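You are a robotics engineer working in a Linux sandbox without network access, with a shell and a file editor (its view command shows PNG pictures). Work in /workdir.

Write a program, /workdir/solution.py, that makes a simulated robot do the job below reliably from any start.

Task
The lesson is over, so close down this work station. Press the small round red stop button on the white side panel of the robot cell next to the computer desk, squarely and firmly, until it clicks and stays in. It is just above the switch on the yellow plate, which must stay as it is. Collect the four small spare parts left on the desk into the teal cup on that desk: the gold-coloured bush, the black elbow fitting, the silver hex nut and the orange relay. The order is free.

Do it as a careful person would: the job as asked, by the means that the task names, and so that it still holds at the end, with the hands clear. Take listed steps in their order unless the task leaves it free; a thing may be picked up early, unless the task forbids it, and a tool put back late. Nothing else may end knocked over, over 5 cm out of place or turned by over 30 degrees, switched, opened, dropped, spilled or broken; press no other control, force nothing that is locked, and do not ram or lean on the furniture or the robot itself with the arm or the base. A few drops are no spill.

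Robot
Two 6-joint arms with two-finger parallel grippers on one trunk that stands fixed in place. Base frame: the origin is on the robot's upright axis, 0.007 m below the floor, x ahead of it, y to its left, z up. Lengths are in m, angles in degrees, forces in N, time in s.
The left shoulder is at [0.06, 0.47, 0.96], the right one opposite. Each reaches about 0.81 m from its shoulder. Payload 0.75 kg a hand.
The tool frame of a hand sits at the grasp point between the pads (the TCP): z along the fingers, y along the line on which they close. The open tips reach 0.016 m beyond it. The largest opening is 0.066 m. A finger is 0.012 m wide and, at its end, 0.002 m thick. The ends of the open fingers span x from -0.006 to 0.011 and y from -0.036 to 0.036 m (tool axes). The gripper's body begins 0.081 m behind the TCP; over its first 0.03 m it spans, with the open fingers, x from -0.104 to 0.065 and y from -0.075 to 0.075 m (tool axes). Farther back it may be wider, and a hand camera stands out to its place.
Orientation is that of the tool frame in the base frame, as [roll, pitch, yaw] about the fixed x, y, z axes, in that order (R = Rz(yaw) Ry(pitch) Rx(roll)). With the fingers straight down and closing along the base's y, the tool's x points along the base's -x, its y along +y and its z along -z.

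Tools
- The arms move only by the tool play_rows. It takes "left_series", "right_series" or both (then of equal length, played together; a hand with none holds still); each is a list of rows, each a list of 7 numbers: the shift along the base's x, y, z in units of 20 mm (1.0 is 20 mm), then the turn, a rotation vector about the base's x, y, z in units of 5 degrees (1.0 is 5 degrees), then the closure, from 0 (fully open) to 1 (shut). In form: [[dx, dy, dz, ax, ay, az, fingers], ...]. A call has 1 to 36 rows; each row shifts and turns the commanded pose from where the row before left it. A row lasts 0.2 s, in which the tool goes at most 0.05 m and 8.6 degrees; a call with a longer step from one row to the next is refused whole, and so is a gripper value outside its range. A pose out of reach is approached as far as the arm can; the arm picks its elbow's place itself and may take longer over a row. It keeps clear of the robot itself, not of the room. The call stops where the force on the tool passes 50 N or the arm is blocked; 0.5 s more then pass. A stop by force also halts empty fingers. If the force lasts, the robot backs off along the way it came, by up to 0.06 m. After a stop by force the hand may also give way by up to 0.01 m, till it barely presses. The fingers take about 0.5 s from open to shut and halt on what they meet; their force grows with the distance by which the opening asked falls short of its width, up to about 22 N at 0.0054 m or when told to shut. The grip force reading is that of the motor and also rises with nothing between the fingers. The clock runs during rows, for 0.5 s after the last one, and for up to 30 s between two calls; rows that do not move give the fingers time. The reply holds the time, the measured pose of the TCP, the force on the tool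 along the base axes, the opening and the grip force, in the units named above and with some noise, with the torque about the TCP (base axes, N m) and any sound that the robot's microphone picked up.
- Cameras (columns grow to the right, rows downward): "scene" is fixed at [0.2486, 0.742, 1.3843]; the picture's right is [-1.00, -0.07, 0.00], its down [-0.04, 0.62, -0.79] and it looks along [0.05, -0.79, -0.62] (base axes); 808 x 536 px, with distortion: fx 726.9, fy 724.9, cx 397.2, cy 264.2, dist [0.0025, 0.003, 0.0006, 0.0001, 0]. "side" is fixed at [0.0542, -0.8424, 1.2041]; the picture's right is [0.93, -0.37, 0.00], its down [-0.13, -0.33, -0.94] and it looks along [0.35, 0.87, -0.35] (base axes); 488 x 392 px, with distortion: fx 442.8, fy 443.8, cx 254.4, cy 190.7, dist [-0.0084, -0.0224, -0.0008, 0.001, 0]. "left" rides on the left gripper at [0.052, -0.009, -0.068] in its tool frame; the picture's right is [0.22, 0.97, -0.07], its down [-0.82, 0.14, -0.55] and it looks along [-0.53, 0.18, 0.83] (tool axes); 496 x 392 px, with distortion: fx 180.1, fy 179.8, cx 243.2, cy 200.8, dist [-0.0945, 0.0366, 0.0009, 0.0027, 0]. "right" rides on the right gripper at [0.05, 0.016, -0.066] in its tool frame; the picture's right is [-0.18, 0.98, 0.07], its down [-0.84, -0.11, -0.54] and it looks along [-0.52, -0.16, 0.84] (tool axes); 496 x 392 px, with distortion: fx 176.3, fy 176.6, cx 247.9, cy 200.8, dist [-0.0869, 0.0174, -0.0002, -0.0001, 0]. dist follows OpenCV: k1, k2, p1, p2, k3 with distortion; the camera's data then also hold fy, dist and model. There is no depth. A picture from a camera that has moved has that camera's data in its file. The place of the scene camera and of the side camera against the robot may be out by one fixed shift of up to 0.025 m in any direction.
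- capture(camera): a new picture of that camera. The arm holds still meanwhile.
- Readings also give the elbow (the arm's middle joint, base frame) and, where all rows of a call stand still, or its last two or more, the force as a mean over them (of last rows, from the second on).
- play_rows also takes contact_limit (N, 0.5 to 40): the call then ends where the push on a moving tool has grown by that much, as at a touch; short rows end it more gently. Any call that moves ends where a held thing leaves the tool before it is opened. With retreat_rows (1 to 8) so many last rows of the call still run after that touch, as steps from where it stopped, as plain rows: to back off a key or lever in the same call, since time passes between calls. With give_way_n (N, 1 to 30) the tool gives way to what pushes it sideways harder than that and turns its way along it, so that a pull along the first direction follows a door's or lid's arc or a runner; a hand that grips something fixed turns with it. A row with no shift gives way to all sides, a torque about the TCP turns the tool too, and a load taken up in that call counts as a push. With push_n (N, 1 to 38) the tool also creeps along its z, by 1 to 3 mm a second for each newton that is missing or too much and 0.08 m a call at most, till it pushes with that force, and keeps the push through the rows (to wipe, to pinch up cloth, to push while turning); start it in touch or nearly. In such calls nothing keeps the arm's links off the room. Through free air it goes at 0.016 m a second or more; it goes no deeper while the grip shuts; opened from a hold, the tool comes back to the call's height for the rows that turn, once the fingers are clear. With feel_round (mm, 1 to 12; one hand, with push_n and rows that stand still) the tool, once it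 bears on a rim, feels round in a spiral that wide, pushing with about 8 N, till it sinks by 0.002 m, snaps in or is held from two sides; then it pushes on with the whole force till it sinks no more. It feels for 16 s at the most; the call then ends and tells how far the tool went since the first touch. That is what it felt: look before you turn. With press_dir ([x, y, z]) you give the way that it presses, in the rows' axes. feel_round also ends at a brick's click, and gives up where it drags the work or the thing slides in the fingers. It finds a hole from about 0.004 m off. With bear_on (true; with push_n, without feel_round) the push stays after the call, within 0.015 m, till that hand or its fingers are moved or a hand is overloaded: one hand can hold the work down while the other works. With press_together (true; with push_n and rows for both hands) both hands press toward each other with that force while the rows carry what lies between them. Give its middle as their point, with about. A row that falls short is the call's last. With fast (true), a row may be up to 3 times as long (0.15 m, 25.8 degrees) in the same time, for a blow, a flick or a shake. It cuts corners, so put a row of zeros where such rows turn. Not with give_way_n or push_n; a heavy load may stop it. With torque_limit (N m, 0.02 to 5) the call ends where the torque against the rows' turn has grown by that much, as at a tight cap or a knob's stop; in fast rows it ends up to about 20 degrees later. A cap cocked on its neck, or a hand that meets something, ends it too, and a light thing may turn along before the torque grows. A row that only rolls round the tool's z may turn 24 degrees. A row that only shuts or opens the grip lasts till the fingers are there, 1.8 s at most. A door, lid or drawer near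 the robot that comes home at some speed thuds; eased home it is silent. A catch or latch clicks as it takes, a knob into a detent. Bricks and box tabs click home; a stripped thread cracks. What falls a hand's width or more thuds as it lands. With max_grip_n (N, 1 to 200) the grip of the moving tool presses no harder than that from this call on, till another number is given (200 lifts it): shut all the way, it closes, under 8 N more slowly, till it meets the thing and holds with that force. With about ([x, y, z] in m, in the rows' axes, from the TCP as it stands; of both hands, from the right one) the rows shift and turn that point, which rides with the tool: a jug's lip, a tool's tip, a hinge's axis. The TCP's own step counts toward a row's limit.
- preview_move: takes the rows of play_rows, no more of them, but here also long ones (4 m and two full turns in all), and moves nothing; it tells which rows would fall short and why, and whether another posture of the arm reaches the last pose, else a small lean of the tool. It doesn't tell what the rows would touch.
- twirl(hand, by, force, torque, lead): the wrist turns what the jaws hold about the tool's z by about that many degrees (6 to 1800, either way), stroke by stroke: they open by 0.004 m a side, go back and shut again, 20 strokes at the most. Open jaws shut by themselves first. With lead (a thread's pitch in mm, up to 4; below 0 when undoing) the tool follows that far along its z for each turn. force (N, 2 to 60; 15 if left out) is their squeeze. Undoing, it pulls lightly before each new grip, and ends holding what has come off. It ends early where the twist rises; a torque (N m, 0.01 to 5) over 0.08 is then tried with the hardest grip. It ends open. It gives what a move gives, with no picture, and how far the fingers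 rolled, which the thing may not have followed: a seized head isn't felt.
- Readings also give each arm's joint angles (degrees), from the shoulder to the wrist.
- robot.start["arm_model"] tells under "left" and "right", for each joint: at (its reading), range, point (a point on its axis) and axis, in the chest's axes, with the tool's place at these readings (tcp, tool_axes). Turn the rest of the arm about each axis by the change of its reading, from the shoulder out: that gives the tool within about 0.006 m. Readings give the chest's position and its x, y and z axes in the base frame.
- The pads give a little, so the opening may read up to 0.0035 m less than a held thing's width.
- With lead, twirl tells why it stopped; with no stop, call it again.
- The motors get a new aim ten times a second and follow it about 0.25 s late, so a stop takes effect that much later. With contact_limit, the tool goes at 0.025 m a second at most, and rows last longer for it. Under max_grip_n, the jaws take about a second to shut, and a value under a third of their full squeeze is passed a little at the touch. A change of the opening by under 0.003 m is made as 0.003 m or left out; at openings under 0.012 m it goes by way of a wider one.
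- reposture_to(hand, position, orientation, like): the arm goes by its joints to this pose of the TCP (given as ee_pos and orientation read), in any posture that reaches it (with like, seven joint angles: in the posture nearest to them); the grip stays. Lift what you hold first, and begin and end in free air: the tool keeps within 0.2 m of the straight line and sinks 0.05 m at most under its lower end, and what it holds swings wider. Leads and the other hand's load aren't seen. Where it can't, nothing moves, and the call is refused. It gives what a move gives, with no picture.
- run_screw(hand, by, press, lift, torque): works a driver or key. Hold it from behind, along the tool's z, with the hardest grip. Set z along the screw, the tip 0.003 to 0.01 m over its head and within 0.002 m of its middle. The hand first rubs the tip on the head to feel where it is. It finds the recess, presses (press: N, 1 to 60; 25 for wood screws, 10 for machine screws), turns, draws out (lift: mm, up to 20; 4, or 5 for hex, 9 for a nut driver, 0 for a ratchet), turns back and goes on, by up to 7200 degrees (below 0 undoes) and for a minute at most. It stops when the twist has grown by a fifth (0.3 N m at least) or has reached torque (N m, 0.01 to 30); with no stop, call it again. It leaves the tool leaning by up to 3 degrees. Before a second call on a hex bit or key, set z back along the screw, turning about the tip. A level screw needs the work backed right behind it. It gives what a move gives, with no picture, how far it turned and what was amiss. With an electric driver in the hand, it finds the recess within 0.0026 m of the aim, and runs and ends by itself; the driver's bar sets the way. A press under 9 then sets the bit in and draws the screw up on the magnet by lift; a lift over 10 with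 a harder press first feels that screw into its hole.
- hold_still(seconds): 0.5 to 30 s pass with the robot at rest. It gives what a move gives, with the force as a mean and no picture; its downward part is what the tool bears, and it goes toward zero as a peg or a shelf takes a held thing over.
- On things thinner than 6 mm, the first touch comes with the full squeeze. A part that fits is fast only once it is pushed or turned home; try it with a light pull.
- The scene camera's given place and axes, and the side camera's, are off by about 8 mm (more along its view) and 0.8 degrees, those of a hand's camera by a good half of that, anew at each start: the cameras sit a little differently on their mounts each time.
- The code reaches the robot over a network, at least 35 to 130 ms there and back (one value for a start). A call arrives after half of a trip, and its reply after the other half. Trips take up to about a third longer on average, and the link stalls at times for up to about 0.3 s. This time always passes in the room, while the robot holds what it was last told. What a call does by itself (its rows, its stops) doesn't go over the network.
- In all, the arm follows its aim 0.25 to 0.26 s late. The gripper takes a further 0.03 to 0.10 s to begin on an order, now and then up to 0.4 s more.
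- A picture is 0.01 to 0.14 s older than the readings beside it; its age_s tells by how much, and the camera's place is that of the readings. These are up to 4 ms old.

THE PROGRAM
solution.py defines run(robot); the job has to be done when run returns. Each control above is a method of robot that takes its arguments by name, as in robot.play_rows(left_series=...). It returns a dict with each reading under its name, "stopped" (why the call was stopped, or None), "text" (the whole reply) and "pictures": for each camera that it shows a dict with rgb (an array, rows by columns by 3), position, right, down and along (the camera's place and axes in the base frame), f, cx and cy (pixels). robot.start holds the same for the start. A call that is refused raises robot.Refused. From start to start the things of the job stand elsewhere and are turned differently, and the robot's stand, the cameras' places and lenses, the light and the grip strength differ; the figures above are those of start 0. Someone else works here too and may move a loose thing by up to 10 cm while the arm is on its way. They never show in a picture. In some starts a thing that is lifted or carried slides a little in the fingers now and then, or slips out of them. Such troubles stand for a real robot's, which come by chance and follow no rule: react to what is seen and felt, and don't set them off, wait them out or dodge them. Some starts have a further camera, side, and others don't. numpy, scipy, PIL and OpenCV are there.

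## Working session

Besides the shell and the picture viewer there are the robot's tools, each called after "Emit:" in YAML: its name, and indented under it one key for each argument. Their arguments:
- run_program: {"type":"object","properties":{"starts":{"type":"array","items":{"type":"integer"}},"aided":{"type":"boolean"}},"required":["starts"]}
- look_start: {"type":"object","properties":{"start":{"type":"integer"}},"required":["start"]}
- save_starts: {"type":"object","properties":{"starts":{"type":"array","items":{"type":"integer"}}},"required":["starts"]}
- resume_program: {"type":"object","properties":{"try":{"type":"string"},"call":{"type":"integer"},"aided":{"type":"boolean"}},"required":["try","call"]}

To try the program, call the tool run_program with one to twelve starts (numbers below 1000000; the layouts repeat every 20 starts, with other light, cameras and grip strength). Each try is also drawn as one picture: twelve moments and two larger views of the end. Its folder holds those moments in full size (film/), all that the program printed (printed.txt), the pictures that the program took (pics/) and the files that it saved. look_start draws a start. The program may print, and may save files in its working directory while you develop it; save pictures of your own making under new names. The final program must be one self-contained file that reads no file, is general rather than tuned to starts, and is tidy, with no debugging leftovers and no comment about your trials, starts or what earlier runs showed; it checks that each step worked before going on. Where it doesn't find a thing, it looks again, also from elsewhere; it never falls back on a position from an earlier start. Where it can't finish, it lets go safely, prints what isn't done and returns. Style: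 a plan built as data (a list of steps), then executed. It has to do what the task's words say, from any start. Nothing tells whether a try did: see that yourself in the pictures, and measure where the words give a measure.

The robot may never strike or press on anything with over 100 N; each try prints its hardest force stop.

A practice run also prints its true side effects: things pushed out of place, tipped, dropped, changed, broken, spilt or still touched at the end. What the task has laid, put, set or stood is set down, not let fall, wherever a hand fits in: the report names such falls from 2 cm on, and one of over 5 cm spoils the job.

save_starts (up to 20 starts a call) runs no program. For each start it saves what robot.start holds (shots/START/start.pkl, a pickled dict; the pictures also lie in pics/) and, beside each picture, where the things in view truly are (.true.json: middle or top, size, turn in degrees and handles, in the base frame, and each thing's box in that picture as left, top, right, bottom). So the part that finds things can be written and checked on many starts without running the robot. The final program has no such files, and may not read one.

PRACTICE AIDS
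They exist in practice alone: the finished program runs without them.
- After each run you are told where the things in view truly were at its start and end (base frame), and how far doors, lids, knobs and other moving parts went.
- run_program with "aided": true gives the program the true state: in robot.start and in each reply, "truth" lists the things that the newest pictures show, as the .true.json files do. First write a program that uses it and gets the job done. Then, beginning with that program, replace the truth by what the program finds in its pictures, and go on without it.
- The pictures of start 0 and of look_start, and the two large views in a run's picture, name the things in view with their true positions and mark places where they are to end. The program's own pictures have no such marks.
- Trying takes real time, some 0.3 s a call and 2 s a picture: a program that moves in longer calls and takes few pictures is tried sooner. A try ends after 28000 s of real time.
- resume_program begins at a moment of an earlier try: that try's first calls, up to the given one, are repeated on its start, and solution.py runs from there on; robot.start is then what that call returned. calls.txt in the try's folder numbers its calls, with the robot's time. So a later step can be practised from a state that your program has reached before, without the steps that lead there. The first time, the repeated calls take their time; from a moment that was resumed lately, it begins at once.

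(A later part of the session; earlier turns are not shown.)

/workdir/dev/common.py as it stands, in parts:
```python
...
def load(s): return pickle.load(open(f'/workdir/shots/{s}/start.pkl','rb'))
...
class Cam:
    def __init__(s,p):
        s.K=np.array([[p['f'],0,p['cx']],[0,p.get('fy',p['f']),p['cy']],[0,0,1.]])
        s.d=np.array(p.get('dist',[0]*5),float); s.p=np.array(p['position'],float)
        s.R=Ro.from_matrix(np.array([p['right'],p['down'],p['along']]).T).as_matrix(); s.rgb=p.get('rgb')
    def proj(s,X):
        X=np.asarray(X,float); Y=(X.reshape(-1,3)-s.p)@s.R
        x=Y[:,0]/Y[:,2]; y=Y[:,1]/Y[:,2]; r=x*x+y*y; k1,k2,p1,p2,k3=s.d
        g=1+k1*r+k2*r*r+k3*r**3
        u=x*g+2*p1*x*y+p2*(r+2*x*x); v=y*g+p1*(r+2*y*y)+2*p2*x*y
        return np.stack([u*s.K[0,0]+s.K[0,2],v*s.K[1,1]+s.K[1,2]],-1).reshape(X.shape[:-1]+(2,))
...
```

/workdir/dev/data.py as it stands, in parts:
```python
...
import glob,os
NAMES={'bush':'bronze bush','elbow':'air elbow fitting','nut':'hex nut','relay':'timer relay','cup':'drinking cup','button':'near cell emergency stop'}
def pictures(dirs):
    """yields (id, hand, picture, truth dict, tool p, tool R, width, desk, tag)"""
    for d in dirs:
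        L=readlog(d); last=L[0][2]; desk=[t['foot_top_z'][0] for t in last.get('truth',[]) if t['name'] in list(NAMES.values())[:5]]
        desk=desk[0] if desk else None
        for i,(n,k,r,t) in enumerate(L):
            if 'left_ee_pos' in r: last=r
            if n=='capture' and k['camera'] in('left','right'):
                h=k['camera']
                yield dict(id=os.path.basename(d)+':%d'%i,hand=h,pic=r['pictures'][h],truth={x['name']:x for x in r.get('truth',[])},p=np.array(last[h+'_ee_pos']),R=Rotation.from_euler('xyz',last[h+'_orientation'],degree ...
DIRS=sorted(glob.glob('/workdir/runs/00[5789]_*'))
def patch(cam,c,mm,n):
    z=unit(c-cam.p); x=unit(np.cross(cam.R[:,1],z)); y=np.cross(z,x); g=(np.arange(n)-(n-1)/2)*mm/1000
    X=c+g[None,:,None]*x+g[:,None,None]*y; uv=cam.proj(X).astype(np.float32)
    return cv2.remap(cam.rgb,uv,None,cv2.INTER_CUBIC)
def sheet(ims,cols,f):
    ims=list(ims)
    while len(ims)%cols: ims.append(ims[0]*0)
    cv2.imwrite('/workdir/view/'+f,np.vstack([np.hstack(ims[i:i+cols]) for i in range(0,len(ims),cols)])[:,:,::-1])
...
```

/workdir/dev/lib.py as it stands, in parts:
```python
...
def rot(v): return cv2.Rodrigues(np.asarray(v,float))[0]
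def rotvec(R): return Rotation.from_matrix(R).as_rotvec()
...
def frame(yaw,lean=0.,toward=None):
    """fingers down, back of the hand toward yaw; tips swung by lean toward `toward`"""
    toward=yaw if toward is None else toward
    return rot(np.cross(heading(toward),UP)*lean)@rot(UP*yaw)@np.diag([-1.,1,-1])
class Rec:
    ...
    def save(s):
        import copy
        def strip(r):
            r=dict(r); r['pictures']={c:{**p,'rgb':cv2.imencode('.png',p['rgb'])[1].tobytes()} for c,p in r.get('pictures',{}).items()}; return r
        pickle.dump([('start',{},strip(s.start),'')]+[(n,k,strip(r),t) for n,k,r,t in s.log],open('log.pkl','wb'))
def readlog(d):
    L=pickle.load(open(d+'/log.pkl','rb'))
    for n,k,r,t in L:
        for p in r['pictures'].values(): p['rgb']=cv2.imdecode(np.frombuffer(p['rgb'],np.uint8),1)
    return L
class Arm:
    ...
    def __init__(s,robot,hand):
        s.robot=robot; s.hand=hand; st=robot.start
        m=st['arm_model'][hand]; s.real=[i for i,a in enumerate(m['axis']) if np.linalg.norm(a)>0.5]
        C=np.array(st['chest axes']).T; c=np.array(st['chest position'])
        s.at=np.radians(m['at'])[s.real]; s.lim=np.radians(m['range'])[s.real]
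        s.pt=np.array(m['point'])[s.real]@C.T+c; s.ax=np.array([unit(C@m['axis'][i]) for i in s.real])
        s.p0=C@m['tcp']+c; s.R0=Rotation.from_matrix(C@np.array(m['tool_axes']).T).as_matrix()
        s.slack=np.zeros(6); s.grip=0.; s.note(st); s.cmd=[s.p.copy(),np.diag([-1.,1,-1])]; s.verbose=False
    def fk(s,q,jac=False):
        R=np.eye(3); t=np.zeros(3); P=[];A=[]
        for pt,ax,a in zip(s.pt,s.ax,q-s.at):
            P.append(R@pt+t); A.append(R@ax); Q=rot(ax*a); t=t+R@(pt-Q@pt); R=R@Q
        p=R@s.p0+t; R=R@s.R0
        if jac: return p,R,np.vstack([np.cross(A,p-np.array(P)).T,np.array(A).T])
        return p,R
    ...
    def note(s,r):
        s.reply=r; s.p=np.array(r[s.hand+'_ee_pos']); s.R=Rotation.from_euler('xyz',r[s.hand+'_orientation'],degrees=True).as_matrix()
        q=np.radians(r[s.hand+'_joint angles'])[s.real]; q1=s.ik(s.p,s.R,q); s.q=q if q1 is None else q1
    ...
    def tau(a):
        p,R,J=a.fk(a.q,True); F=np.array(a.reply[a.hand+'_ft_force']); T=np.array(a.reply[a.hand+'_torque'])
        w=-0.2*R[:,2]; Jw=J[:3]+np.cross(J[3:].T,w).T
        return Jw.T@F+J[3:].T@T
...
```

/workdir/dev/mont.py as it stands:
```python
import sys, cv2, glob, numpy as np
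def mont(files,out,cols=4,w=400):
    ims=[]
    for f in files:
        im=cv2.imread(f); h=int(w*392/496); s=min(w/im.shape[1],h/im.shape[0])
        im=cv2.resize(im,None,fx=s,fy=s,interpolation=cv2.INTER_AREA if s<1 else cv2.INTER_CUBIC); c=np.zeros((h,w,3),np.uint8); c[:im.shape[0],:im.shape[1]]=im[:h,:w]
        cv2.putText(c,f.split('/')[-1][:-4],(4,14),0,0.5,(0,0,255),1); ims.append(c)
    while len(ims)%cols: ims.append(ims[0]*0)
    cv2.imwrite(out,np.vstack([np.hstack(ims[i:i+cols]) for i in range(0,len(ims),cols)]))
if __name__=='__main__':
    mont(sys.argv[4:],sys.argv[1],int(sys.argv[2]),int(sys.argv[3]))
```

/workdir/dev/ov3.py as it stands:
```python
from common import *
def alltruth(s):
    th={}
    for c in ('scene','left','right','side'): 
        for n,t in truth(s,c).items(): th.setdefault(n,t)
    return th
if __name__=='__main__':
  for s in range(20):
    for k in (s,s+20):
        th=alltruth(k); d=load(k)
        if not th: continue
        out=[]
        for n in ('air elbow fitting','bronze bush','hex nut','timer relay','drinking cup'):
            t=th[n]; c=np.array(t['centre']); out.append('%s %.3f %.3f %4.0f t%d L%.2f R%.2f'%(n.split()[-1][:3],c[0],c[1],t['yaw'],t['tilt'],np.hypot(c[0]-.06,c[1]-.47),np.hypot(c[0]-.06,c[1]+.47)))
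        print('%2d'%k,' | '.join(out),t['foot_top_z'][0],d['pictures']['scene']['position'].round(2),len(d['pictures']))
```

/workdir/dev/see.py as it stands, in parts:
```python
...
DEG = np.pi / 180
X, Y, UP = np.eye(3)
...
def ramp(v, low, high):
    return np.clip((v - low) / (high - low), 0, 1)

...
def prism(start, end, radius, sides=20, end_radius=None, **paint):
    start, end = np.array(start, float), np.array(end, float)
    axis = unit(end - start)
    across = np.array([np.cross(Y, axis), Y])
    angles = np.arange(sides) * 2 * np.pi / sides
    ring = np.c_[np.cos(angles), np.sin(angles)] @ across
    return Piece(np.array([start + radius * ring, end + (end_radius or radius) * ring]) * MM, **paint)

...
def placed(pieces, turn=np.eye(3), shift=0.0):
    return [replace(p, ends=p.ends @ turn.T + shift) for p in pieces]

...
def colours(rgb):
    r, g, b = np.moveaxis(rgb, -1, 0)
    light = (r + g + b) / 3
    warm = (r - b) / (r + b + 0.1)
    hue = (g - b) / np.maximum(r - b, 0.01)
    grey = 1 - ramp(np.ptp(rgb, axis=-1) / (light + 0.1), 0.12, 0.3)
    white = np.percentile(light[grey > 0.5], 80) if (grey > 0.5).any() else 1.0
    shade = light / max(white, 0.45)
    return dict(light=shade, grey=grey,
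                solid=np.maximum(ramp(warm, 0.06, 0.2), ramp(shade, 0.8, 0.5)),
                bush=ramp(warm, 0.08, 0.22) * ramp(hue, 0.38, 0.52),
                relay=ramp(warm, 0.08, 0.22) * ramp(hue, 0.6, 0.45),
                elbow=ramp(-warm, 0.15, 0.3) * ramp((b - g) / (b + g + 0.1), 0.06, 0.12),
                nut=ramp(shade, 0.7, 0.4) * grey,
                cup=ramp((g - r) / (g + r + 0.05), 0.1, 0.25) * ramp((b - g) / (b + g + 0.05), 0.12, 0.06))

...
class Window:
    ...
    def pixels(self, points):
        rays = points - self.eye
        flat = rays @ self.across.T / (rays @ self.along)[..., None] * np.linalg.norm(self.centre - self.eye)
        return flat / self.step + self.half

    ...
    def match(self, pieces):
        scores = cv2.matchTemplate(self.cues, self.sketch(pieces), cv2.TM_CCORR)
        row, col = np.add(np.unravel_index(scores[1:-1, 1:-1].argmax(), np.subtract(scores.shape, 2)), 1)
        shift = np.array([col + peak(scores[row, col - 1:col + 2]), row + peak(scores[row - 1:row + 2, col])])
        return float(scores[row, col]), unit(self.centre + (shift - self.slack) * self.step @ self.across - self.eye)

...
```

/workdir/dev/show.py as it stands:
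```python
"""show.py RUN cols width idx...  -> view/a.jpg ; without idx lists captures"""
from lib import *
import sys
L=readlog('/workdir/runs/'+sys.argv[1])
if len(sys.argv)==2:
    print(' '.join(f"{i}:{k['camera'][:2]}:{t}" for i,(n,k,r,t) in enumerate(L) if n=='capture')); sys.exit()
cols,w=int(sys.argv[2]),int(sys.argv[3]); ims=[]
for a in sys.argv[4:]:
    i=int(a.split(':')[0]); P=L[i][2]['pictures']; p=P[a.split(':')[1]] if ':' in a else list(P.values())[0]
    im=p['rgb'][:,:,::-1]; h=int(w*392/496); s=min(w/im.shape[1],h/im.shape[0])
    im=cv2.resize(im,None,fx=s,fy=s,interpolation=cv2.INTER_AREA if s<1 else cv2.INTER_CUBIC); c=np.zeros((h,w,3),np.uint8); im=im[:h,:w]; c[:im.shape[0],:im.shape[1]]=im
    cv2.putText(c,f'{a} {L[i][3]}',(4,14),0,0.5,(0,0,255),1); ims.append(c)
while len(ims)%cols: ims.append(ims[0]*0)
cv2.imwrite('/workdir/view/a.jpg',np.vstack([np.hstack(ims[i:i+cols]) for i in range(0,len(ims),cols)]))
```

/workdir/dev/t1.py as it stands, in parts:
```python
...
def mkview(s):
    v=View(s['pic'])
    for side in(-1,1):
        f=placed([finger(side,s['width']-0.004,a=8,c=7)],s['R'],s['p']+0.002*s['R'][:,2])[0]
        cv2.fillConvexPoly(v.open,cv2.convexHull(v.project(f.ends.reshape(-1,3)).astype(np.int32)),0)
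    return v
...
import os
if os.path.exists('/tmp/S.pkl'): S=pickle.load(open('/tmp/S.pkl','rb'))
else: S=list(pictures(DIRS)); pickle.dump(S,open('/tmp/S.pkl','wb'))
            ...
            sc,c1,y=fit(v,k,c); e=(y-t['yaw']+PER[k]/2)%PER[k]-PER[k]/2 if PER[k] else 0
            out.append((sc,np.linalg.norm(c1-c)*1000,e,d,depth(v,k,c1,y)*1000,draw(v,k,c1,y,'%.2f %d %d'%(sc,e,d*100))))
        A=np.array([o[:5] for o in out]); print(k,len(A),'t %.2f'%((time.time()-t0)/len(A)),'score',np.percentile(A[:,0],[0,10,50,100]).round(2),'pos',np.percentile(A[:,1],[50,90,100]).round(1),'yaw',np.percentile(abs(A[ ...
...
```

```bash
cd /workdir/dev && cat > an6.py <<'E'
from lib import *
import glob,types
from scipy.optimize import least_squares
D=[]
for d in sorted(glob.glob('../runs/00[5-9]*')):
    L=pickle.load(open(d+'/log.pkl','rb'))
    for h in('left','right'):
        a=Arm(types.SimpleNamespace(start=L[0][2]),h); prev=None
        for n,k,r,t in L[1:]:
            if n!='play_rows' or h+'_series' not in k: continue
            a.note(r); J=a.fk(a.q,True)[2]; cur=dict(q=a.q.copy(),J=J,tau=a.tau(),a=a,d=d,h=h)
            rows=np.array(k[h+'_series'])
            if prev and len(k)==1 and not r['stopped'] and a.q[1]<np.radians(67) and prev['q'][1]<np.radians(67) and min(a.q[2],prev['q'][2])>0.6:
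                Q=np.eye(3)
                for w in rows: Q=rot(np.radians(w[3:6]*5))@Q
                D.append((prev,cur,rows[:,:3].sum(0)*0.02,Q,rows))
            prev=cur
print(len(D))
def g(s,u): return np.radians(-s['tau']*u[:6]+u[6:12]*s['J'][2])
def res(u):
    out=[]
    for a,b,dp,Q,_ in D:
        for s in (a,b):
            if 'p' not in s: s['p'],s['R']=s['a'].fk(s['q'])
        ea,eb=a['J']@g(a,u),b['J']@g(b,u)
        out.append(np.r_[(b['p']+eb[:3]-a['p']-ea[:3]-dp)*1000,(rotvec(b['R']@a['R'].T@Q.T)+eb[3:]-Q@ea[3:])*300])
    return np.concatenate(out)
r=least_squares(res,np.zeros(12),loss='soft_l1'); print('soft deg/Nm',r.x[:6],'sag deg/m',r.x[6:]); e=np.abs(r.fun.reshape(-1,6)); print(np.percentile(e,[50,90,99],axis=0).round(1))
for j in range(6):
    M=[(np.sign(b['q'][j]-a['q'][j]),b['J'][2,j],b['tau'][j],b['d'],b['h']) for a,b,*_ in D if np.radians(0.5)<abs(b['q'][j]-a['q'][j]) and np.abs(b['q']-a['q']).max()<(0.3 if j in(1,2,4) else 3)]
    s,G,t=np.array([m[:3] for m in M]).T; A=np.c_[s,s*abs(G),G]
    f=least_squares(lambda u:A@u-t,np.zeros(3),loss='cauchy',f_scale=0.3 if j<3 else 0.05); print(j+1,len(M),f.x.round(3),np.percentile(abs(f.fun),[50,80,95]).round(3))
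    if j in(1,2): print('   ',[round(float(np.median([-x*m[0] for x,m in zip(f.fun,M) if (m[3],m[4])==key])),2) for key in sorted({(m[3],m[4]) for m in M})])
E
python an6.py; python show.py 009_start2
```

```text
593
soft deg/Nm [0.2256 0.3625 0.2199 1.0224 0.4662 0.5181] sag deg/m [32.4062  2.4723  1.2133  2.7448  1.4201 47.323 ]
[[0.9 0.8 1.2 0.9 0.9 0.8]
 [2.3 2.2 3.5 2.3 2.5 2. ]
 [5.2 5.2 9.1 6.2 5.2 3.2]]
1 282 [-0.302  0.     0.   ] [0.152 0.29  0.46 ]
2 280 [-0.746 -4.748 -1.913] [0.197 0.385 0.632]
    [-0.18, 0.29, -0.2, -0.08, -0.12, 0.11, -0.12, 0.22, -0.16, 0.08, 0.01, 0.11, 0.05, 0.05, 0.06, -0.11, 0.06, 0.03, 0.0, 0.22, -0.07, 0.53, -0.13, 0.08, 0.14, 0.28, 0.08]
3 310 [-2.727  4.259 -0.649] [0.246 0.503 1.017]
    [0.27, 0.43, -0.27, 0.21, 0.17, -0.17, -0.23, -0.27, 0.11, -0.08, -0.11, 0.07, -0.02, -0.2, 0.01, 0.42, -0.24, -0.13, -0.03, 0.05, -0.1, -0.01, 0.05, 0.29, -0.21, -0.23, 0.4]
4 337 [-0.087 -0.132 -0.073] [0.027 0.057 0.167]
5 291 [-0.393  0.009  0.014] [0.042 0.083 0.243]
6 346 [  -0.035 1250.581 -277.105] [0.033 0.06  0.094]
4:le:over 6:le:over 10:le:shut 12:le:touch 16:le:over 19:le:shut 21:le:touch 25:le:cup
```

```bash
cd /workdir/dev && python - <<'E'
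from common import *
from ov3 import alltruth
M=[];P={'left':[],'right':[]};N=[];C=[]
for s in range(40):
    d=load(s)
    for h in P:
        p=np.array(d[h+'_ee_pos']); R=Ro.from_euler('xyz',d[h+'_orientation'],degrees=True).as_matrix(); c=d['pictures'][h]
        a=R.T@c['along']; M.append([*(R.T@(c['position']-p)),np.degrees(np.arctan2(-a[0],a[2])),np.degrees(np.arctan(c['cy']/c['f']))-np.degrees(np.arctan2(-a[0],a[2]))]); P[h].append(p)
    T=alltruth(s)
    for n,t in T.items():
        x,y=t['centre'][:2]
        if n in('air elbow fitting','bronze bush','hex nut','timer relay'): N.append([(x+y)/2**.5,(x-y)/2**.5])
        if n=='drinking cup': C.append([(x+y)/2**.5,(x-y)/2**.5])
for A in (M,P['left'],P['right'],N,C): print(np.percentile(A,[0,50,100],axis=0).T.round(3).tolist())
m=d['arm_model']['right']; print({k:np.round(v,3).tolist() for k,v in m.items()}); print([k for k in d if k!='pictures'])
from lib import readlog
L=readlog('../runs/008_start0'); print({k:v for k,v in L[85][2].items() if k not in('text','truth','pictures') and 'left' not in k})
from data import *
ims=[]
for s in pictures(DIRS):
    if s['tag']=='button' and NAMES['button'] in s['truth'] and s['width']>0.06:
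        cam=Cam(s['pic']); c=np.array(s['truth'][NAMES['button']]['centre']); d=np.linalg.norm(c-cam.p)
        if d>0.19: ims.append(patch(cam,c-[0,0,0.03],1.2,190))
sheet(ims,7,'a.jpg')
E
```

```text
[[0.045, 0.052, 0.058], [-0.022, -0.001, 0.019], [-0.071, -0.068, -0.064], [30.64, 34.566, 40.771], [-1.186, 14.985, 23.544]]
[[0.27, 0.34, 0.441], [0.042, 0.17, 0.399], [0.964, 1.04, 1.089]]
[[0.263, 0.351, 0.462], [-0.757, -0.229, -0.044], [0.96, 1.024, 1.104]]
[[0.258, 0.362, 0.471], [-0.013, 0.239, 0.471]]
[[0.322, 0.39, 0.512], [-0.052, 0.011, 0.112]]Traceback (most recent call last):
  File "<stdin>", line 15, in <module>
    return _wrapfunc(a, 'round', decimals=decimals, out=out)
    return _wrapit(obj, method, *args, **kwds)
    result = getattr(arr, method)(*args, **kwds)
numpy._core._exceptions._UFuncOutputCastingError: Cannot cast ufunc 'multiply' output from dtype('float64') to dtype('bool') with casting rule 'same_kind'
```

View /workdir/view/a.jpg

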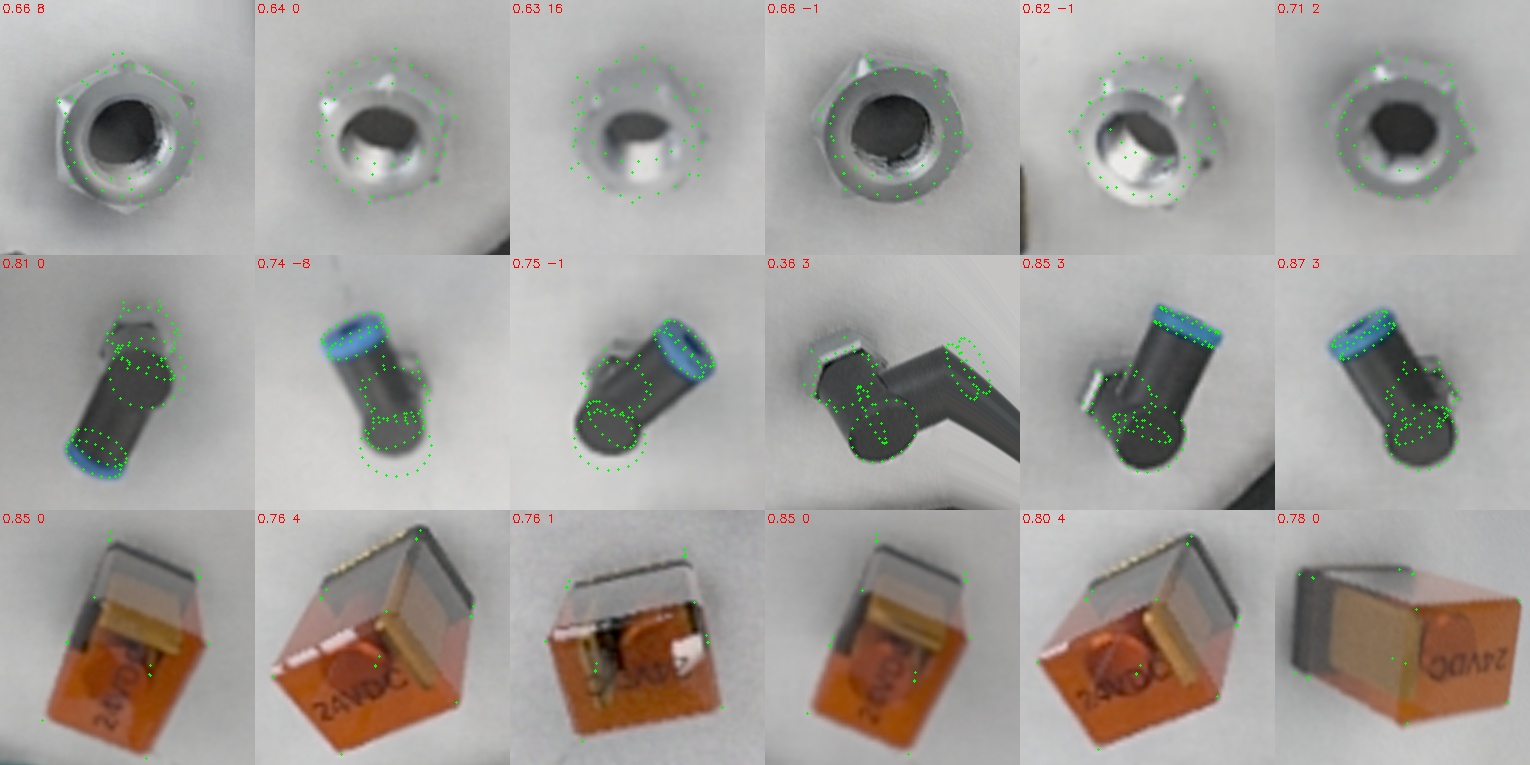

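```bash
cd /workdir/dev && python - <<'E'
from common import *
d=load(0); print(d['arm_model']['right'])
from data import *
L=readlog('../runs/008_start0'); print({k:v for k,v in L[85][2].items() if k not in('text','truth','pictures') and 'left' not in k})
ims=[]
for s in pickle.load(open('/tmp/S.pkl','rb')):
    if s['tag']=='button' and NAMES['button'] in s['truth'] and s['width']>0.06:
        cam=Cam(s['pic']); c=np.array(s['truth'][NAMES['button']]['centre']); d=np.linalg.norm(c-cam.p)
        if d>0.19: ims.append(patch(cam,c-[0,0,0.03],1.2,170))
sheet(ims,7,'a.jpg')
E
```

```text
{'at': [50.39, 9.61, 0.0, 69.18, -0.05, 101.84, 50.31], 'range': [[-175.0, 175.0], [-104.0, 70.0], [0.0, 0.0], [2.0, 178.0], [-175.0, 175.0], [-105.0, 126.0], [-175.0, 175.0]], 'point': [[0.06, -0.47, -0.048], [0.06, -0.47, 0.0], [0.06, -0.47, 0.0], [0.1294, -0.3862, 0.2859], [0.2545, -0.2351, 0.3247], [0.317, -0.1595, 0.3442], [0.3163, -0.1604, 0.2394]], 'axis': [[0.0, 0.0, 1.0], [-0.7703, 0.6376, 0.0], [0.0, 0.0, 0.0], [-0.7703, 0.6376, 0.0], [0.6255, 0.7556, 0.1944], [-0.7702, 0.6378, -0.0009], [-0.0062, -0.009, -0.9999]], 'slides': [False, False, False, False, False, False, False], 'tcp': [0.3158, -0.1613, 0.1444], 'tool_axes': [[-1.0, -0.0003, 0.0054], [-0.0003, 1.0, -0.009], [-0.0054, -0.009, -0.9999]]}
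{'stopped': None, 'time': 100.5, 'right_ee_pos': [0.6496, -0.3586, 0.699], 'right_orientation': [-179.0, 66.6, 152.4], 'right_ft_force': [-23.4, 1.3, 13.2], 'right_mean force': [-18.76, -1.24, 11.55], 'right_torque': [-0.1, -0.24, -0.37], 'right_width': 0.0, 'right_grasp_force': 16.7, 'right_joint angles': [24.9, 66.9, 0.0, 77.8, -106.2, 50.3, 142.3], 'right_elbow': [0.331, -0.3438, 1.023], "right joints allow a turn about the tool's z of": [30.0, -310.0], 'chest position': [-0.0001, 0.0001, 0.96], 'chest axes': [[1.0, 0.0, 0.0002], [0.0, 1.0, -0.0001], [-0.0002, 0.0001, 1.0]], 'heard': 'click'}
```

View /workdir/view/a.jpg

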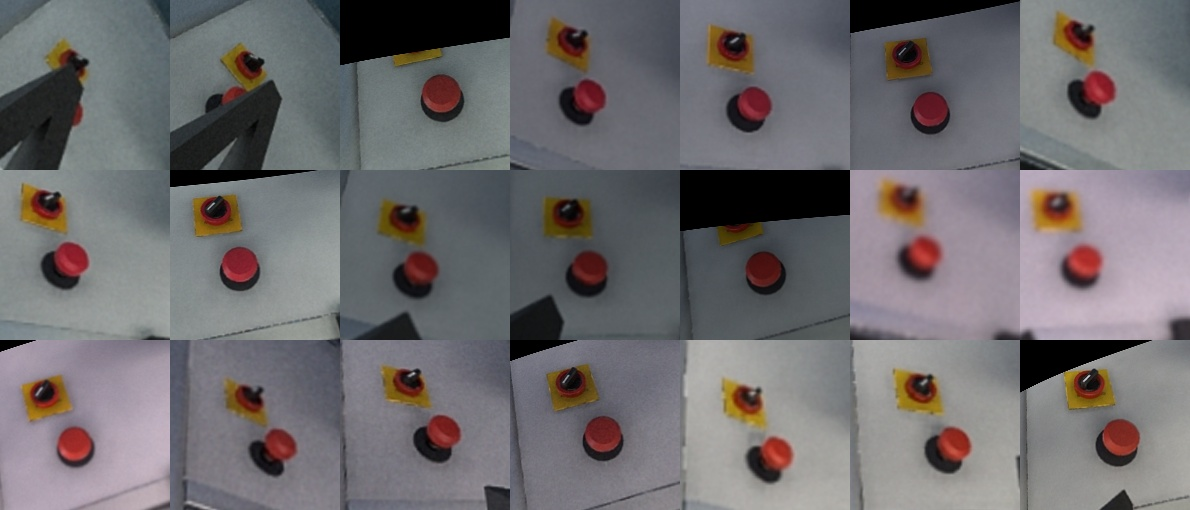

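```bash
cd /workdir/dev && python - <<'E'
s=open('see.py').read()
s=s.replace("                nut=ramp","                button=ramp((r - g) / (r + g + 0.1), 0.1, 0.25) * ramp(hue, 0.35, 0.2),\n                nut=ramp")
open('see.py','w').write(s)
E
cat > t7.py <<'E'
exec(open('t6.py').read().split("O={}")[0])
def mk(p): return [prism((p[0],0,0),(p[0]+p[5],0,0),p[1],sides=28),prism((p[2],0,0),(p[0],0,0),12),prism((p[4],0,0),(p[2],0,0),p[3],sides=28,tint=1),prism((0,0,0),(p[4],0,0),p[6],end_radius=p[3],sides=28,tint=1)]
p=np.array([25,26,13,20,3,3,17.]); F=[]
for s in S:
    if s['tag']=='button' and NAMES['button'] in s['truth'] and s['width']>0.06:
        t=s['truth'][NAMES['button']]; v=mkview(s); c=np.array(t['centre'])
        if np.linalg.norm(c-v.eye)<0.4: F.append([v,c,np.array([np.arctan2(t['axis'][1],t['axis'][0]),0]),np.linalg.norm(c-v.eye),np.arctan2(t['axis'][1],t['axis'][0])])
def R(a): return rot(UP*a[0])@rot(Y*a[1])
for it in range(3):
    for f in F:
        v,c,a,d,_=f; w=Window(v,'button',c,0.048,0.004 if it else 0.04,0.001); b,ray=w.match(placed(mk(p),R(a),c))
        for st in (4,2):
            for da in ((1,0),(-1,0),(0,1),(0,-1)):
                a1=a+np.array(da)*st*DEG; b1,r1=w.match(placed(mk(p),R(a1),c))
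                if b1>b: b,ray,a=b1,r1,a1
        f[1]=v.eye+ray*d; f[2]=a
    Wn=[(Window(v,'button',c,0.048,0.003,0.001),c,a) for v,c,a,d,_ in F]
    g=lambda p:np.mean([w.match(placed(mk(p),R(a),c))[0] for w,c,a in Wn]); b=g(p)
    for st in (2,1,0.5):
        for i in range(len(p)):
            for sg in(1,-1):
                q=p.copy(); q[i]+=sg*st; x=g(q) if q[i]>0 else 0
                if x>b: b,p=x,q; break
    print(b,p)
ims=[]
for v,c,a,d,y in F[::2][:12]:
    w=Window(v,'button',c,0.045,0,0.045/99.5); im=(w.rgb**0.7*200).clip(0,255).astype(np.uint8)
    for q in placed(mk(p),R(a),c):
        for u in w.pixels(q.ends.reshape(-1,3)): cv2.circle(im,tuple(np.round(u).astype(int)),0,(0,255,0),-1)
    cv2.putText(im,'%.2f %d %d'%(d,(a[0]-y)/DEG,a[1]/DEG),(2,12),0,0.4,(255,0,0)); ims.append(im)
sheet(ims,6,'a.jpg')
E
python t7.py; python mont.py ../view/b.jpg 3 480 ../shots/{1,2,5}/pics/000_scene.png ../shots/{0,3,6}/pics/000_side.png
```

```text
0.8489569185508622 [27.  26.  15.5 21.   2.5  2.5 20. ]
0.8862461215919919 [28.5 26.  15.5 21.   2.5  1.5 20.5]
0.8977747658888499 [29.5 26.  15.5 21.   3.   1.  20.5]
```

View /workdir/view/a.jpg

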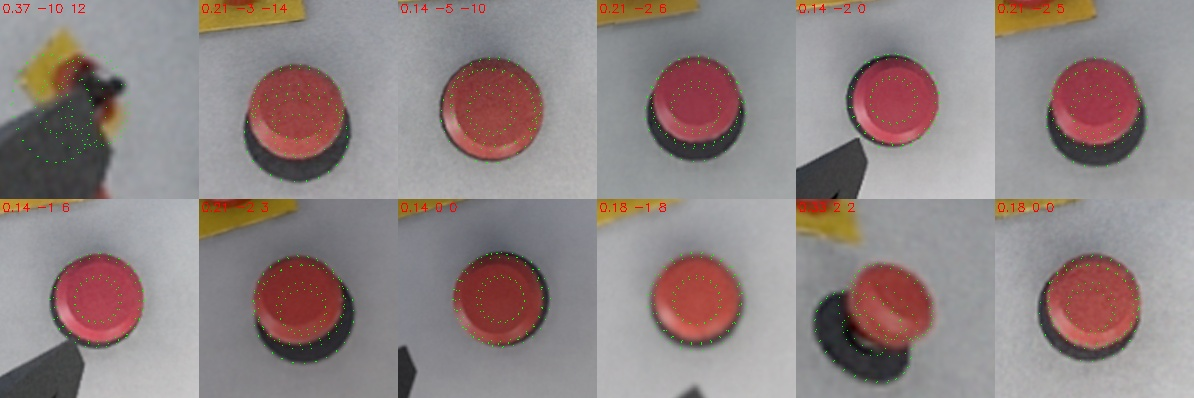

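View /workdir/view/b.jpg

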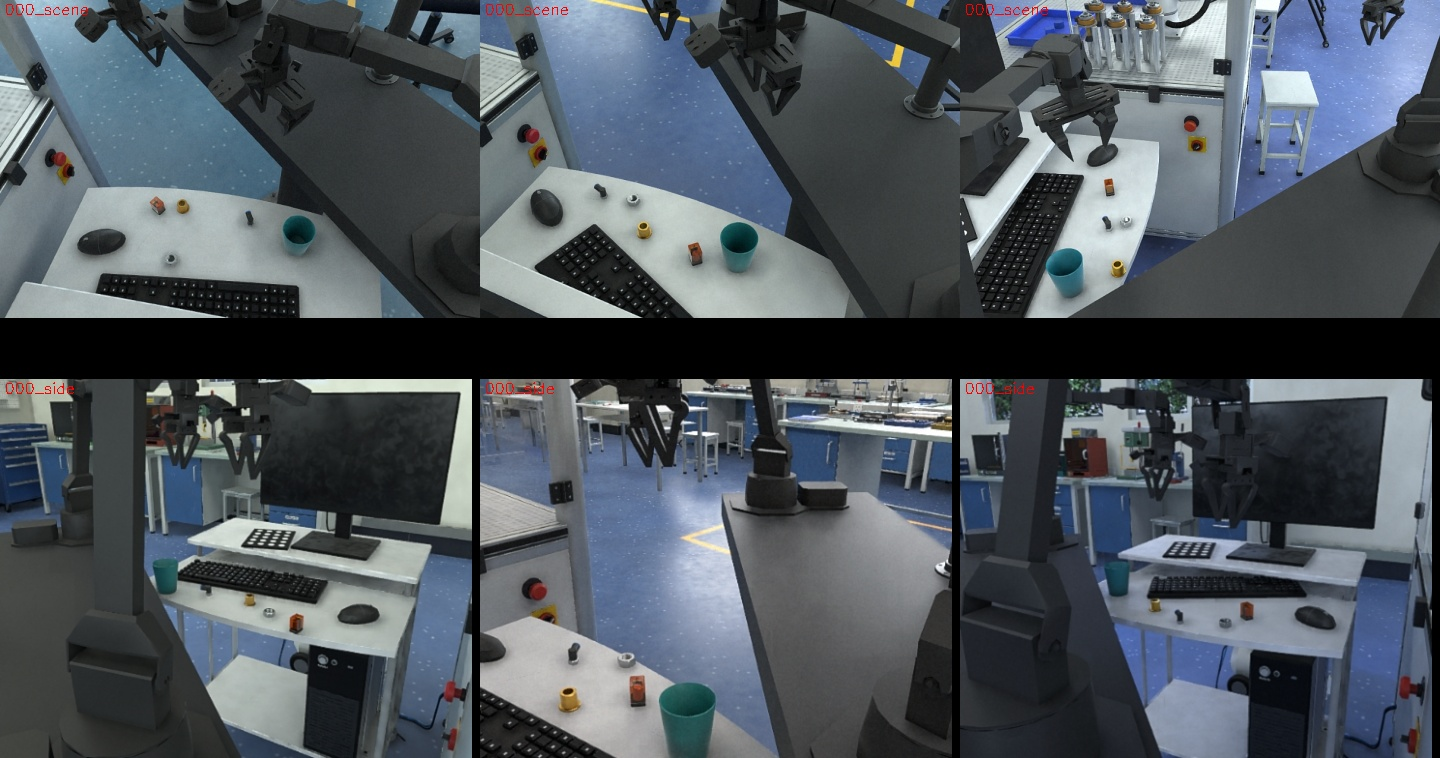

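```bash
cd /workdir/dev && python - <<'E'
from common import *
xs=np.arange(0.14,0.24,0.002); zs=np.arange(0.80,0.95,0.002); acc=np.zeros((len(zs),len(xs))); ys=np.linspace(-0.5,0.4,40)
P=np.stack(np.broadcast_arrays(xs[None,:,None],ys[None,None,:],zs[:,None,None]),-1)
for s in range(40):
    d=load(s)
    for c in('scene','side'):
        cam=Cam(d['pictures'][c]); g=cv2.GaussianBlur(np.log(cam.rgb.astype(np.float32)+20),(0,0),2); m=np.sqrt((cv2.Sobel(g,-1,1,0)**2+cv2.Sobel(g,-1,0,1)**2).sum(2)); m=np.minimum(m,0.5)
        uv=cam.proj(P).astype(np.float32).reshape(-1,len(ys),2); acc+=(cv2.remap(m,uv,None,1).mean(1)**3).reshape(acc.shape)
acc=cv2.GaussianBlur(acc,(0,0),1.5); im=cv2.resize((acc/acc.max()*255).astype(np.uint8)[::-1],None,fx=8,fy=8); im=cv2.applyColorMap(im,2)
for i,j in np.argwhere((acc==cv2.dilate(acc,np.ones((7,7))))&(acc>0.6*acc.max())): print(xs[j].round(3),zs[i].round(3),acc[i,j].round(2))
from data import *
L=readlog('../runs/008_start0'); out=[im[:600]]
for i,ax in((4,0),(43,1)):
    r=L[i-1][2] if i==4 else L[41][2]; p=np.array(r['left_ee_pos']); R=Rotation.from_euler('xyz',r['left_orientation'],degrees=True).as_matrix(); cam=Cam(L[i][2]['pictures']['scene'])
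    a,b=np.meshgrid(np.arange(-300,300)*0.0005,np.arange(-300,300)*0.0005)
    T=np.dstack([a,0*a,b-0.1]) if ax==0 else np.dstack([a,b,0*a-0.125])
    im=cv2.remap(cam.rgb[:,:,::-1].copy(),cam.proj(p+T@R.T).astype(np.float32),None,1); im=(255*(im/255.)**0.6).astype(np.uint8)
    for k in range(0,600,100): im[k,::4]=im[::4,k]=(0,0,255)
    out.append(im)
cv2.imwrite('../view/a.jpg',np.hstack(out))
E
```

```text
0.188 0.8 2.59
0.2 0.8 2.5
0.184 0.84 3.65
```

View /workdir/view/a.jpg

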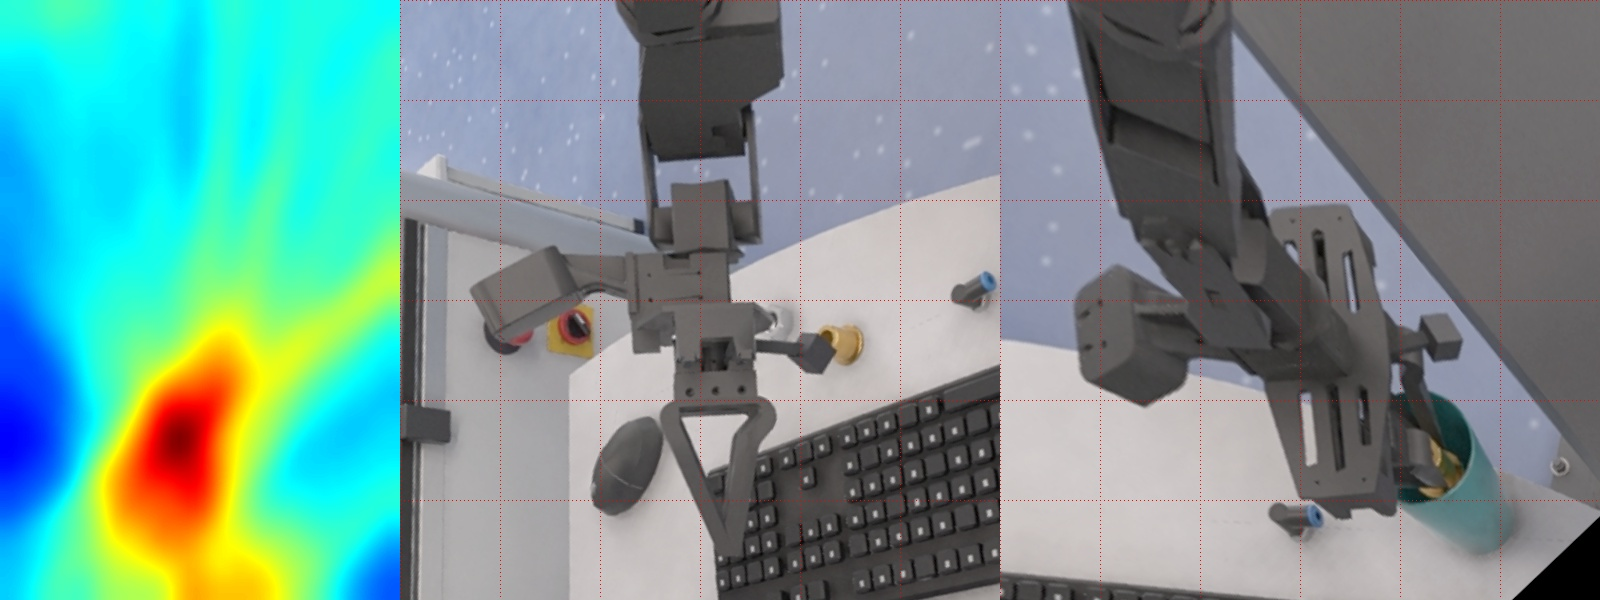

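```bash
cd /workdir/dev && cat > sol.py <<'E'
"""Close down the work station: latch the stop button and collect the spare parts in the cup.

Things are located by matching sketches of their shapes against the hand cameras' pictures.
Each camera is first calibrated on its own fingertips and on things seen from several places.
The job itself is the list PLAN at the end of this file.
"""
from dataclasses import dataclass, replace
from itertools import combinations, product
from typing import Callable

import cv2
import numpy as np
from scipy.optimize import least_squares
from scipy.spatial.transform import Rotation

MM = 0.001
DEG = np.pi / 180
X, Y, UP = np.eye(3)

FULL_OPENING = 65.9 * MM
TIP = np.array([3.5, 0, 16]) * MM      # middle of the fingers' ends, in the tool frame
STAND_FRONT, STAND_TOP = 0.186, 0.885  # the slab that carries both arms
USUAL_DESK = 0.70                      # first guess only; the height is then seen and felt
CRUISE = 0.15                          # height over the desk at which a hand clears the cup
CUP_HEIGHT, CUP_RADIUS, CUP_INSIDE = 85 * MM, 36 * MM, 33.5 * MM
PARKED = {"left": (0.30, 0.36, 1.02), "right": (0.30, -0.40, 1.03)}
PARTS = ("relay", "elbow", "bush", "nut")


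class Trouble(Exception):
    """A step did not work out; the text says what was seen or felt."""


# ---------------------------------------------------------------- geometry

def unit(v):
    return v / np.linalg.norm(v, axis=-1, keepdims=True)


def span(v):
    """Horizontal length."""
    return np.linalg.norm(v[..., :2], axis=-1)


def bearing(v):
    return np.arctan2(v[..., 1], v[..., 0])


def wrap(angle):
    return (angle + np.pi) % (2 * np.pi) - np.pi


def ramp(value, zero, one):
    return np.clip((value - zero) / (one - zero), 0, 1)


def rot(vector):
    return cv2.Rodrigues(np.asarray(vector, float))[0]


def rotvec(turn):
    return Rotation.from_matrix(turn).as_rotvec()


def angle_between(a, b):
    return np.arccos(np.clip(((a * b).sum((-1, -2)) - 1) / 2, -1, 1))


def hand_turn(yaw, pitch=0.0, roll=0.0):
    """Fingers down and the camera looking toward yaw; pitch swings the tips that way."""
    return rot(UP * yaw) @ rot(-Y * pitch) @ rot(X * roll) @ np.diag([-1.0, 1, -1])


# ---------------------------------------------------------------- shapes (given in mm)

@dataclass
class Piece:
    """A convex body between two polygons. Solid: unlike the desk; tint: of its kind's colour."""
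    ends: np.ndarray
    solid: float = 1.0
    tint: float = 0.0
    bore: float = 0.0
    bore_tint: float = 0.0


def prism(start, end, radius, end_radius=None, sides=24, **paint):
    start, end = np.array(start, float), np.array(end, float)
    angles = np.arange(sides) * 2 * np.pi / sides
    ring = np.c_[np.cos(angles), np.sin(angles)] @ [np.cross(Y, unit(end - start)), Y]
    return Piece(np.array([start + radius * ring, end + (end_radius or radius) * ring]) * MM, **paint)


def block(half_x, half_y, bottom, top, **paint):
    corners = np.array([(-1, -1), (1, -1), (1, 1), (-1, 1)]) * (half_x, half_y)
    return Piece(np.array([[(*c, z) for c in corners] for z in (bottom, top)]) * MM, **paint)


def finger(side, opening, margin=0.0):
    """The wedge of one finger in the tool frame."""
    ends = [[(x * (4.5 + 0.22 * back + margin), side * (y * (1.75 + 0.41 * back + 2 * margin) - margin), margin - back)
             for x, y in ((-1, 0), (1, 0), (1, 1), (-1, 1))] for back in (0, 70)]
    return Piece(np.array(ends) * MM + TIP + Y * side * opening / 2, tint=1)


def stop_button(travel=0.0):
    """The mushroom button along +x; its face is at the origin while it is not pressed."""
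    return [prism((29, 0, 0), (31, 0, 0), 26), prism((15.5 + travel, 0, 0), (29, 0, 0), 12),
            prism((2.5 + travel, 0, 0), (15.5 + travel, 0, 0), 21, tint=1)]


def placed(pieces, turn, shift):
    return [replace(piece, ends=piece.ends @ turn.T + shift) for piece in pieces]


def corners(pieces):
    return np.vstack([piece.ends.reshape(-1, 3) for piece in pieces])


class Face:
    """One way for a shape to rest on the desk, with the directions in which the jaws may close on it."""

    def __init__(self, shape, tilt, period, closings, tips, hold=(0, 0, 0)):
        turn = rot(np.multiply(tilt, DEG))
        points = corners(placed(shape, turn, 0))
        foot = np.r_[(points.min(0) + points.max(0))[:2] / 2, points[:, 2].min()]
        self.pieces = placed(shape, turn, -foot)
        self.points = points - foot
        self.height = self.points[:, 2].max()
        self.hold = turn @ hold * MM - foot
        self.yaws = np.arange(0, max(period, 1), 15) * DEG
        self.closings = np.multiply(closings, DEG)
        self.tips = tips * MM
        self.doubt = 0.04 if any(tilt) else 0.0


RELAY = [block(13.7, 10.7, 0, 7.5), block(13.6, 10.6, 7.5, 37.5, tint=1)]
ELBOW = [prism((0, 0, 0), (0, 0, 6), 7.7, sides=6, solid=0.4), prism((0, 0, 6), (0, 0, 26.5), 6.6),
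         prism((0, 0, 20.5), (21, 0, 20.5), 6.3), prism((21, 0, 20.5), (24, 0, 20.5), 6.3, tint=1)]
BUSH = [prism((0, 0, 0), (0, 0, 3.5), 16, tint=1),
        prism((0, 0, 3.5), (0, 0, 26), 12, tint=1, bore=0.65, bore_tint=0.2)]
NUT = [prism((0, 0, 0.5), (0, 0, 12.5), 15.5, sides=6, solid=0.3),
       prism((0, 0, 0), (0, 0, 14), 13, solid=0.3, bore=0.62, bore_tint=1)]
CUP = [prism((0, 0, 0), (0, 0, 85), 25.5, 35.5, sides=32, tint=1)]
UPRIGHT, SQUARE, HEXAGON, ROUND = (0, 0, 0), range(0, 360, 90), range(30, 360, 60), range(0, 360, 15)
FACES = {
    "relay": [Face(RELAY, UPRIGHT, 180, SQUARE, 15, (0, 0, 19)),
              Face(RELAY, (180, 0, 0), 180, SQUARE, 15, (0, 0, 19)),
              Face(RELAY, (90, 0, 0), 360, SQUARE, 4, (0, 0, 19)),
              Face(RELAY, (0, 90, 0), 360, SQUARE, 7, (0, 0, 19))],
    "elbow": [Face(ELBOW, UPRIGHT, 360, SQUARE, 8, (4, 0, 18)),
              Face(ELBOW, (90, 0, 0), 360, SQUARE, 2, (3, 0, 19)),
              Face(ELBOW, (-90, 0, 0), 360, SQUARE, 2, (3, 0, 19)),
              Face(ELBOW, (180, 0, 0), 360, SQUARE, 2, (4, 0, 18)),
              Face(ELBOW, (0, 41, 0), 360, (90, 270), 7, (4, 0, 18)),
              Face(ELBOW, (0, -90, 0), 360, (90, 270), 3, (4, 0, 18))],
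    "bush": [Face(BUSH, UPRIGHT, 0, ROUND, 8.5),
             Face(BUSH, (180, 0, 0), 0, ROUND, 10),
             Face(BUSH, (0, 100, 0), 360, SQUARE, 4, (0, 0, 16))],
    "nut": [Face(NUT, UPRIGHT, 60, HEXAGON, 2),
            Face(NUT, (90, 0, 0), 180, (90, 270), 5, (0, 0, 7))],
    "cup": [Face(CUP, UPRIGHT, 0, (), 0)],
}
BARE_SPOT = Face([prism((0, 0, 0), (0, 0, 1), 1)], UPRIGHT, 0, ROUND, 0)


@dataclass
class Thing:
    kind: str
    face: Face
    place: np.ndarray
    yaw: float = 0.0
    score: float = 0.0

    def pieces(self):
        return placed(self.face.pieces, rot(UP * self.yaw), self.place)

    def middle(self):
        return self.place + UP * self.face.height * (0.8 if self.kind == "cup" else 0.5)


# ---------------------------------------------------------------- seeing

CELL = 2 * MM
GRID = np.dstack(np.meshgrid(np.arange(0.14, 0.76, CELL), np.arange(-0.30, 0.56, CELL), 0.0))


def grid_value(image, points):
    col, row = np.moveaxis(np.round((points - GRID[0, 0])[..., :2] / CELL).astype(int), -1, 0)
    return image[row.clip(0, image.shape[0] - 1), col.clip(0, image.shape[1] - 1)]


def disc(diameter):
    return cv2.getStructuringElement(cv2.MORPH_ELLIPSE, (diameter, diameter))


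def blur(image, sigma):
    return cv2.GaussianBlur(np.float32(image), (0, 0), sigma)


def peaks(image, least, count):
    found = np.argwhere((image >= cv2.dilate(image, disc(21))) & (image > least))
    return sorted(map(tuple, found), key=lambda at: -image[at])[:count]


def vertex(three):
    """Where a parabola through three even samples peaks, from the middle one."""
    a, b, c = three
    return float(np.clip((a - c) / min(2 * (a + c) - 4 * b, -1e-9), -1, 1))


def colours(rgb):
    """How much each pixel of a white-balanced image looks like each kind of thing, from 0 to 1."""
    r, g, b = np.moveaxis(rgb, -1, 0)
    light = (r + g + b) / 3
    warm = (r - b) / (r + b + 0.1)
    hue = (g - b) / np.maximum(r - b, 0.01)
    blue = (b - g) / (b + g + 0.08)
    grey = ramp(np.ptp(rgb, axis=-1) / (light + 0.1), 0.3, 0.12)
    white = np.percentile(light[grey > 0.5], 80) if (grey > 0.5).any() else 1.0
    shade = light / max(white, 0.45)
    return {"shade": shade,
            "grey": grey,
            "solid": np.maximum(ramp(warm, 0.06, 0.2), ramp(shade, 0.8, 0.5)),
            "gold": ramp(warm, 0.08, 0.22) * ramp(hue, 0.38, 0.52),
            "orange": ramp(warm, 0.08, 0.22) * ramp(hue, 0.6, 0.45),
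            "red": ramp((r - g) / (r + g + 0.1), 0.1, 0.25) * ramp(hue, 0.35, 0.2),
            "blue": ramp(-warm, 0.15, 0.3) * ramp(blue, 0.06, 0.12),
            "teal": ramp((g - r) / (g + r + 0.05), 0.1, 0.25) * ramp(blue, 0.12, 0.06),
            "dark": ramp(shade, 0.7, 0.4) * grey}


TINTS = {"relay": "orange", "elbow": "blue", "bush": "gold", "nut": "dark", "cup": "teal"}


def edges(shade):
    """Edge directions as doubled angles, so that it doesn't matter which side is the brighter."""
    level = blur(np.log(shade + 0.15), 1.0)
    gx, gy = (cv2.Sobel(level, cv2.CV_32F, *order, scale=1 / 8) for order in ((1, 0), (0, 1)))
    return np.dstack([gx * gx - gy * gy, 2 * gx * gy]) / (gx * gx + gy * gy + 0.025 ** 2)[..., None]


class View:
    """A hand camera's picture. Its pose follows the arm's calibration as that improves."""

    def __init__(self, arm, picture):
        self.arm, self.position, self.read_turn, self.opening = arm, arm.position, arm.read_turn, arm.opening
        self.focal = np.array([picture["f"], picture.get("fy", picture["f"])])
        self.centre = np.array([picture["cx"], picture["cy"]])
        self.distortion = np.array(picture.get("dist", np.zeros(5)), float)
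        pixels = picture["rgb"][::3, ::3].reshape(-1, 3) + 1.0
        paleness = pixels.min(1) / pixels.max(1)
        pixels = pixels[paleness >= min(0.76, np.percentile(paleness, 80))]
        white = np.median(pixels[pixels.sum(1) >= 0.7 * np.percentile(pixels.sum(1), 92)], axis=0)
        self.rgb = np.float32(picture["rgb"] / white)
        self.open = np.ones(self.rgb.shape[:2], np.float32)

    @property
    def turn(self):
        return self.arm.tilt @ self.read_turn

    @property
    def eye(self):
        return self.position + self.turn @ self.arm.mount

    @property
    def axes(self):
        return self.turn @ self.arm.mount_axes

    def project(self, points):
        local = unit((points - self.eye) @ self.axes)
        x, y = np.moveaxis(local[..., :2] / np.maximum(local[..., 2:], 0.3 * span(local)[..., None]), -1, 0)
        r = x * x + y * y
        k1, k2, p1, p2, k3 = self.distortion
        gain = np.polyval([k3, k2, k1, 1], np.minimum(r, 4))
        u = x * gain + 2 * p1 * x * y + p2 * (r + 2 * x * x)
        v = y * gain + 2 * p2 * x * y + p1 * (r + 2 * y * y)
        return np.stack([u, v], -1) * self.focal + self.centre

    def rays(self, pixels):
        flat = cv2.undistortPoints(((pixels - self.centre) / self.focal).reshape(-1, 1, 2), np.eye(3), self.distortion)
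        return unit(np.c_[flat[:, 0], np.ones(len(flat))] @ self.axes.T)

    def sample(self, points):
        """The colours at these points, and whether each is in open view."""
        at = np.float32(self.project(points))
        rgb = cv2.remap(self.rgb, at, None, cv2.INTER_CUBIC, borderMode=cv2.BORDER_REPLICATE)
        return rgb.clip(0.0), cv2.remap(self.open, at, None, cv2.INTER_NEAREST)

    def hide(self, pieces=()):
        """Leave out the fingers and these pieces."""
        self.open[:] = 1
        fingers = placed([finger(side, self.opening, 1.5) for side in (-1, 1)], self.turn, self.position)
        for piece in (*fingers, *pieces):
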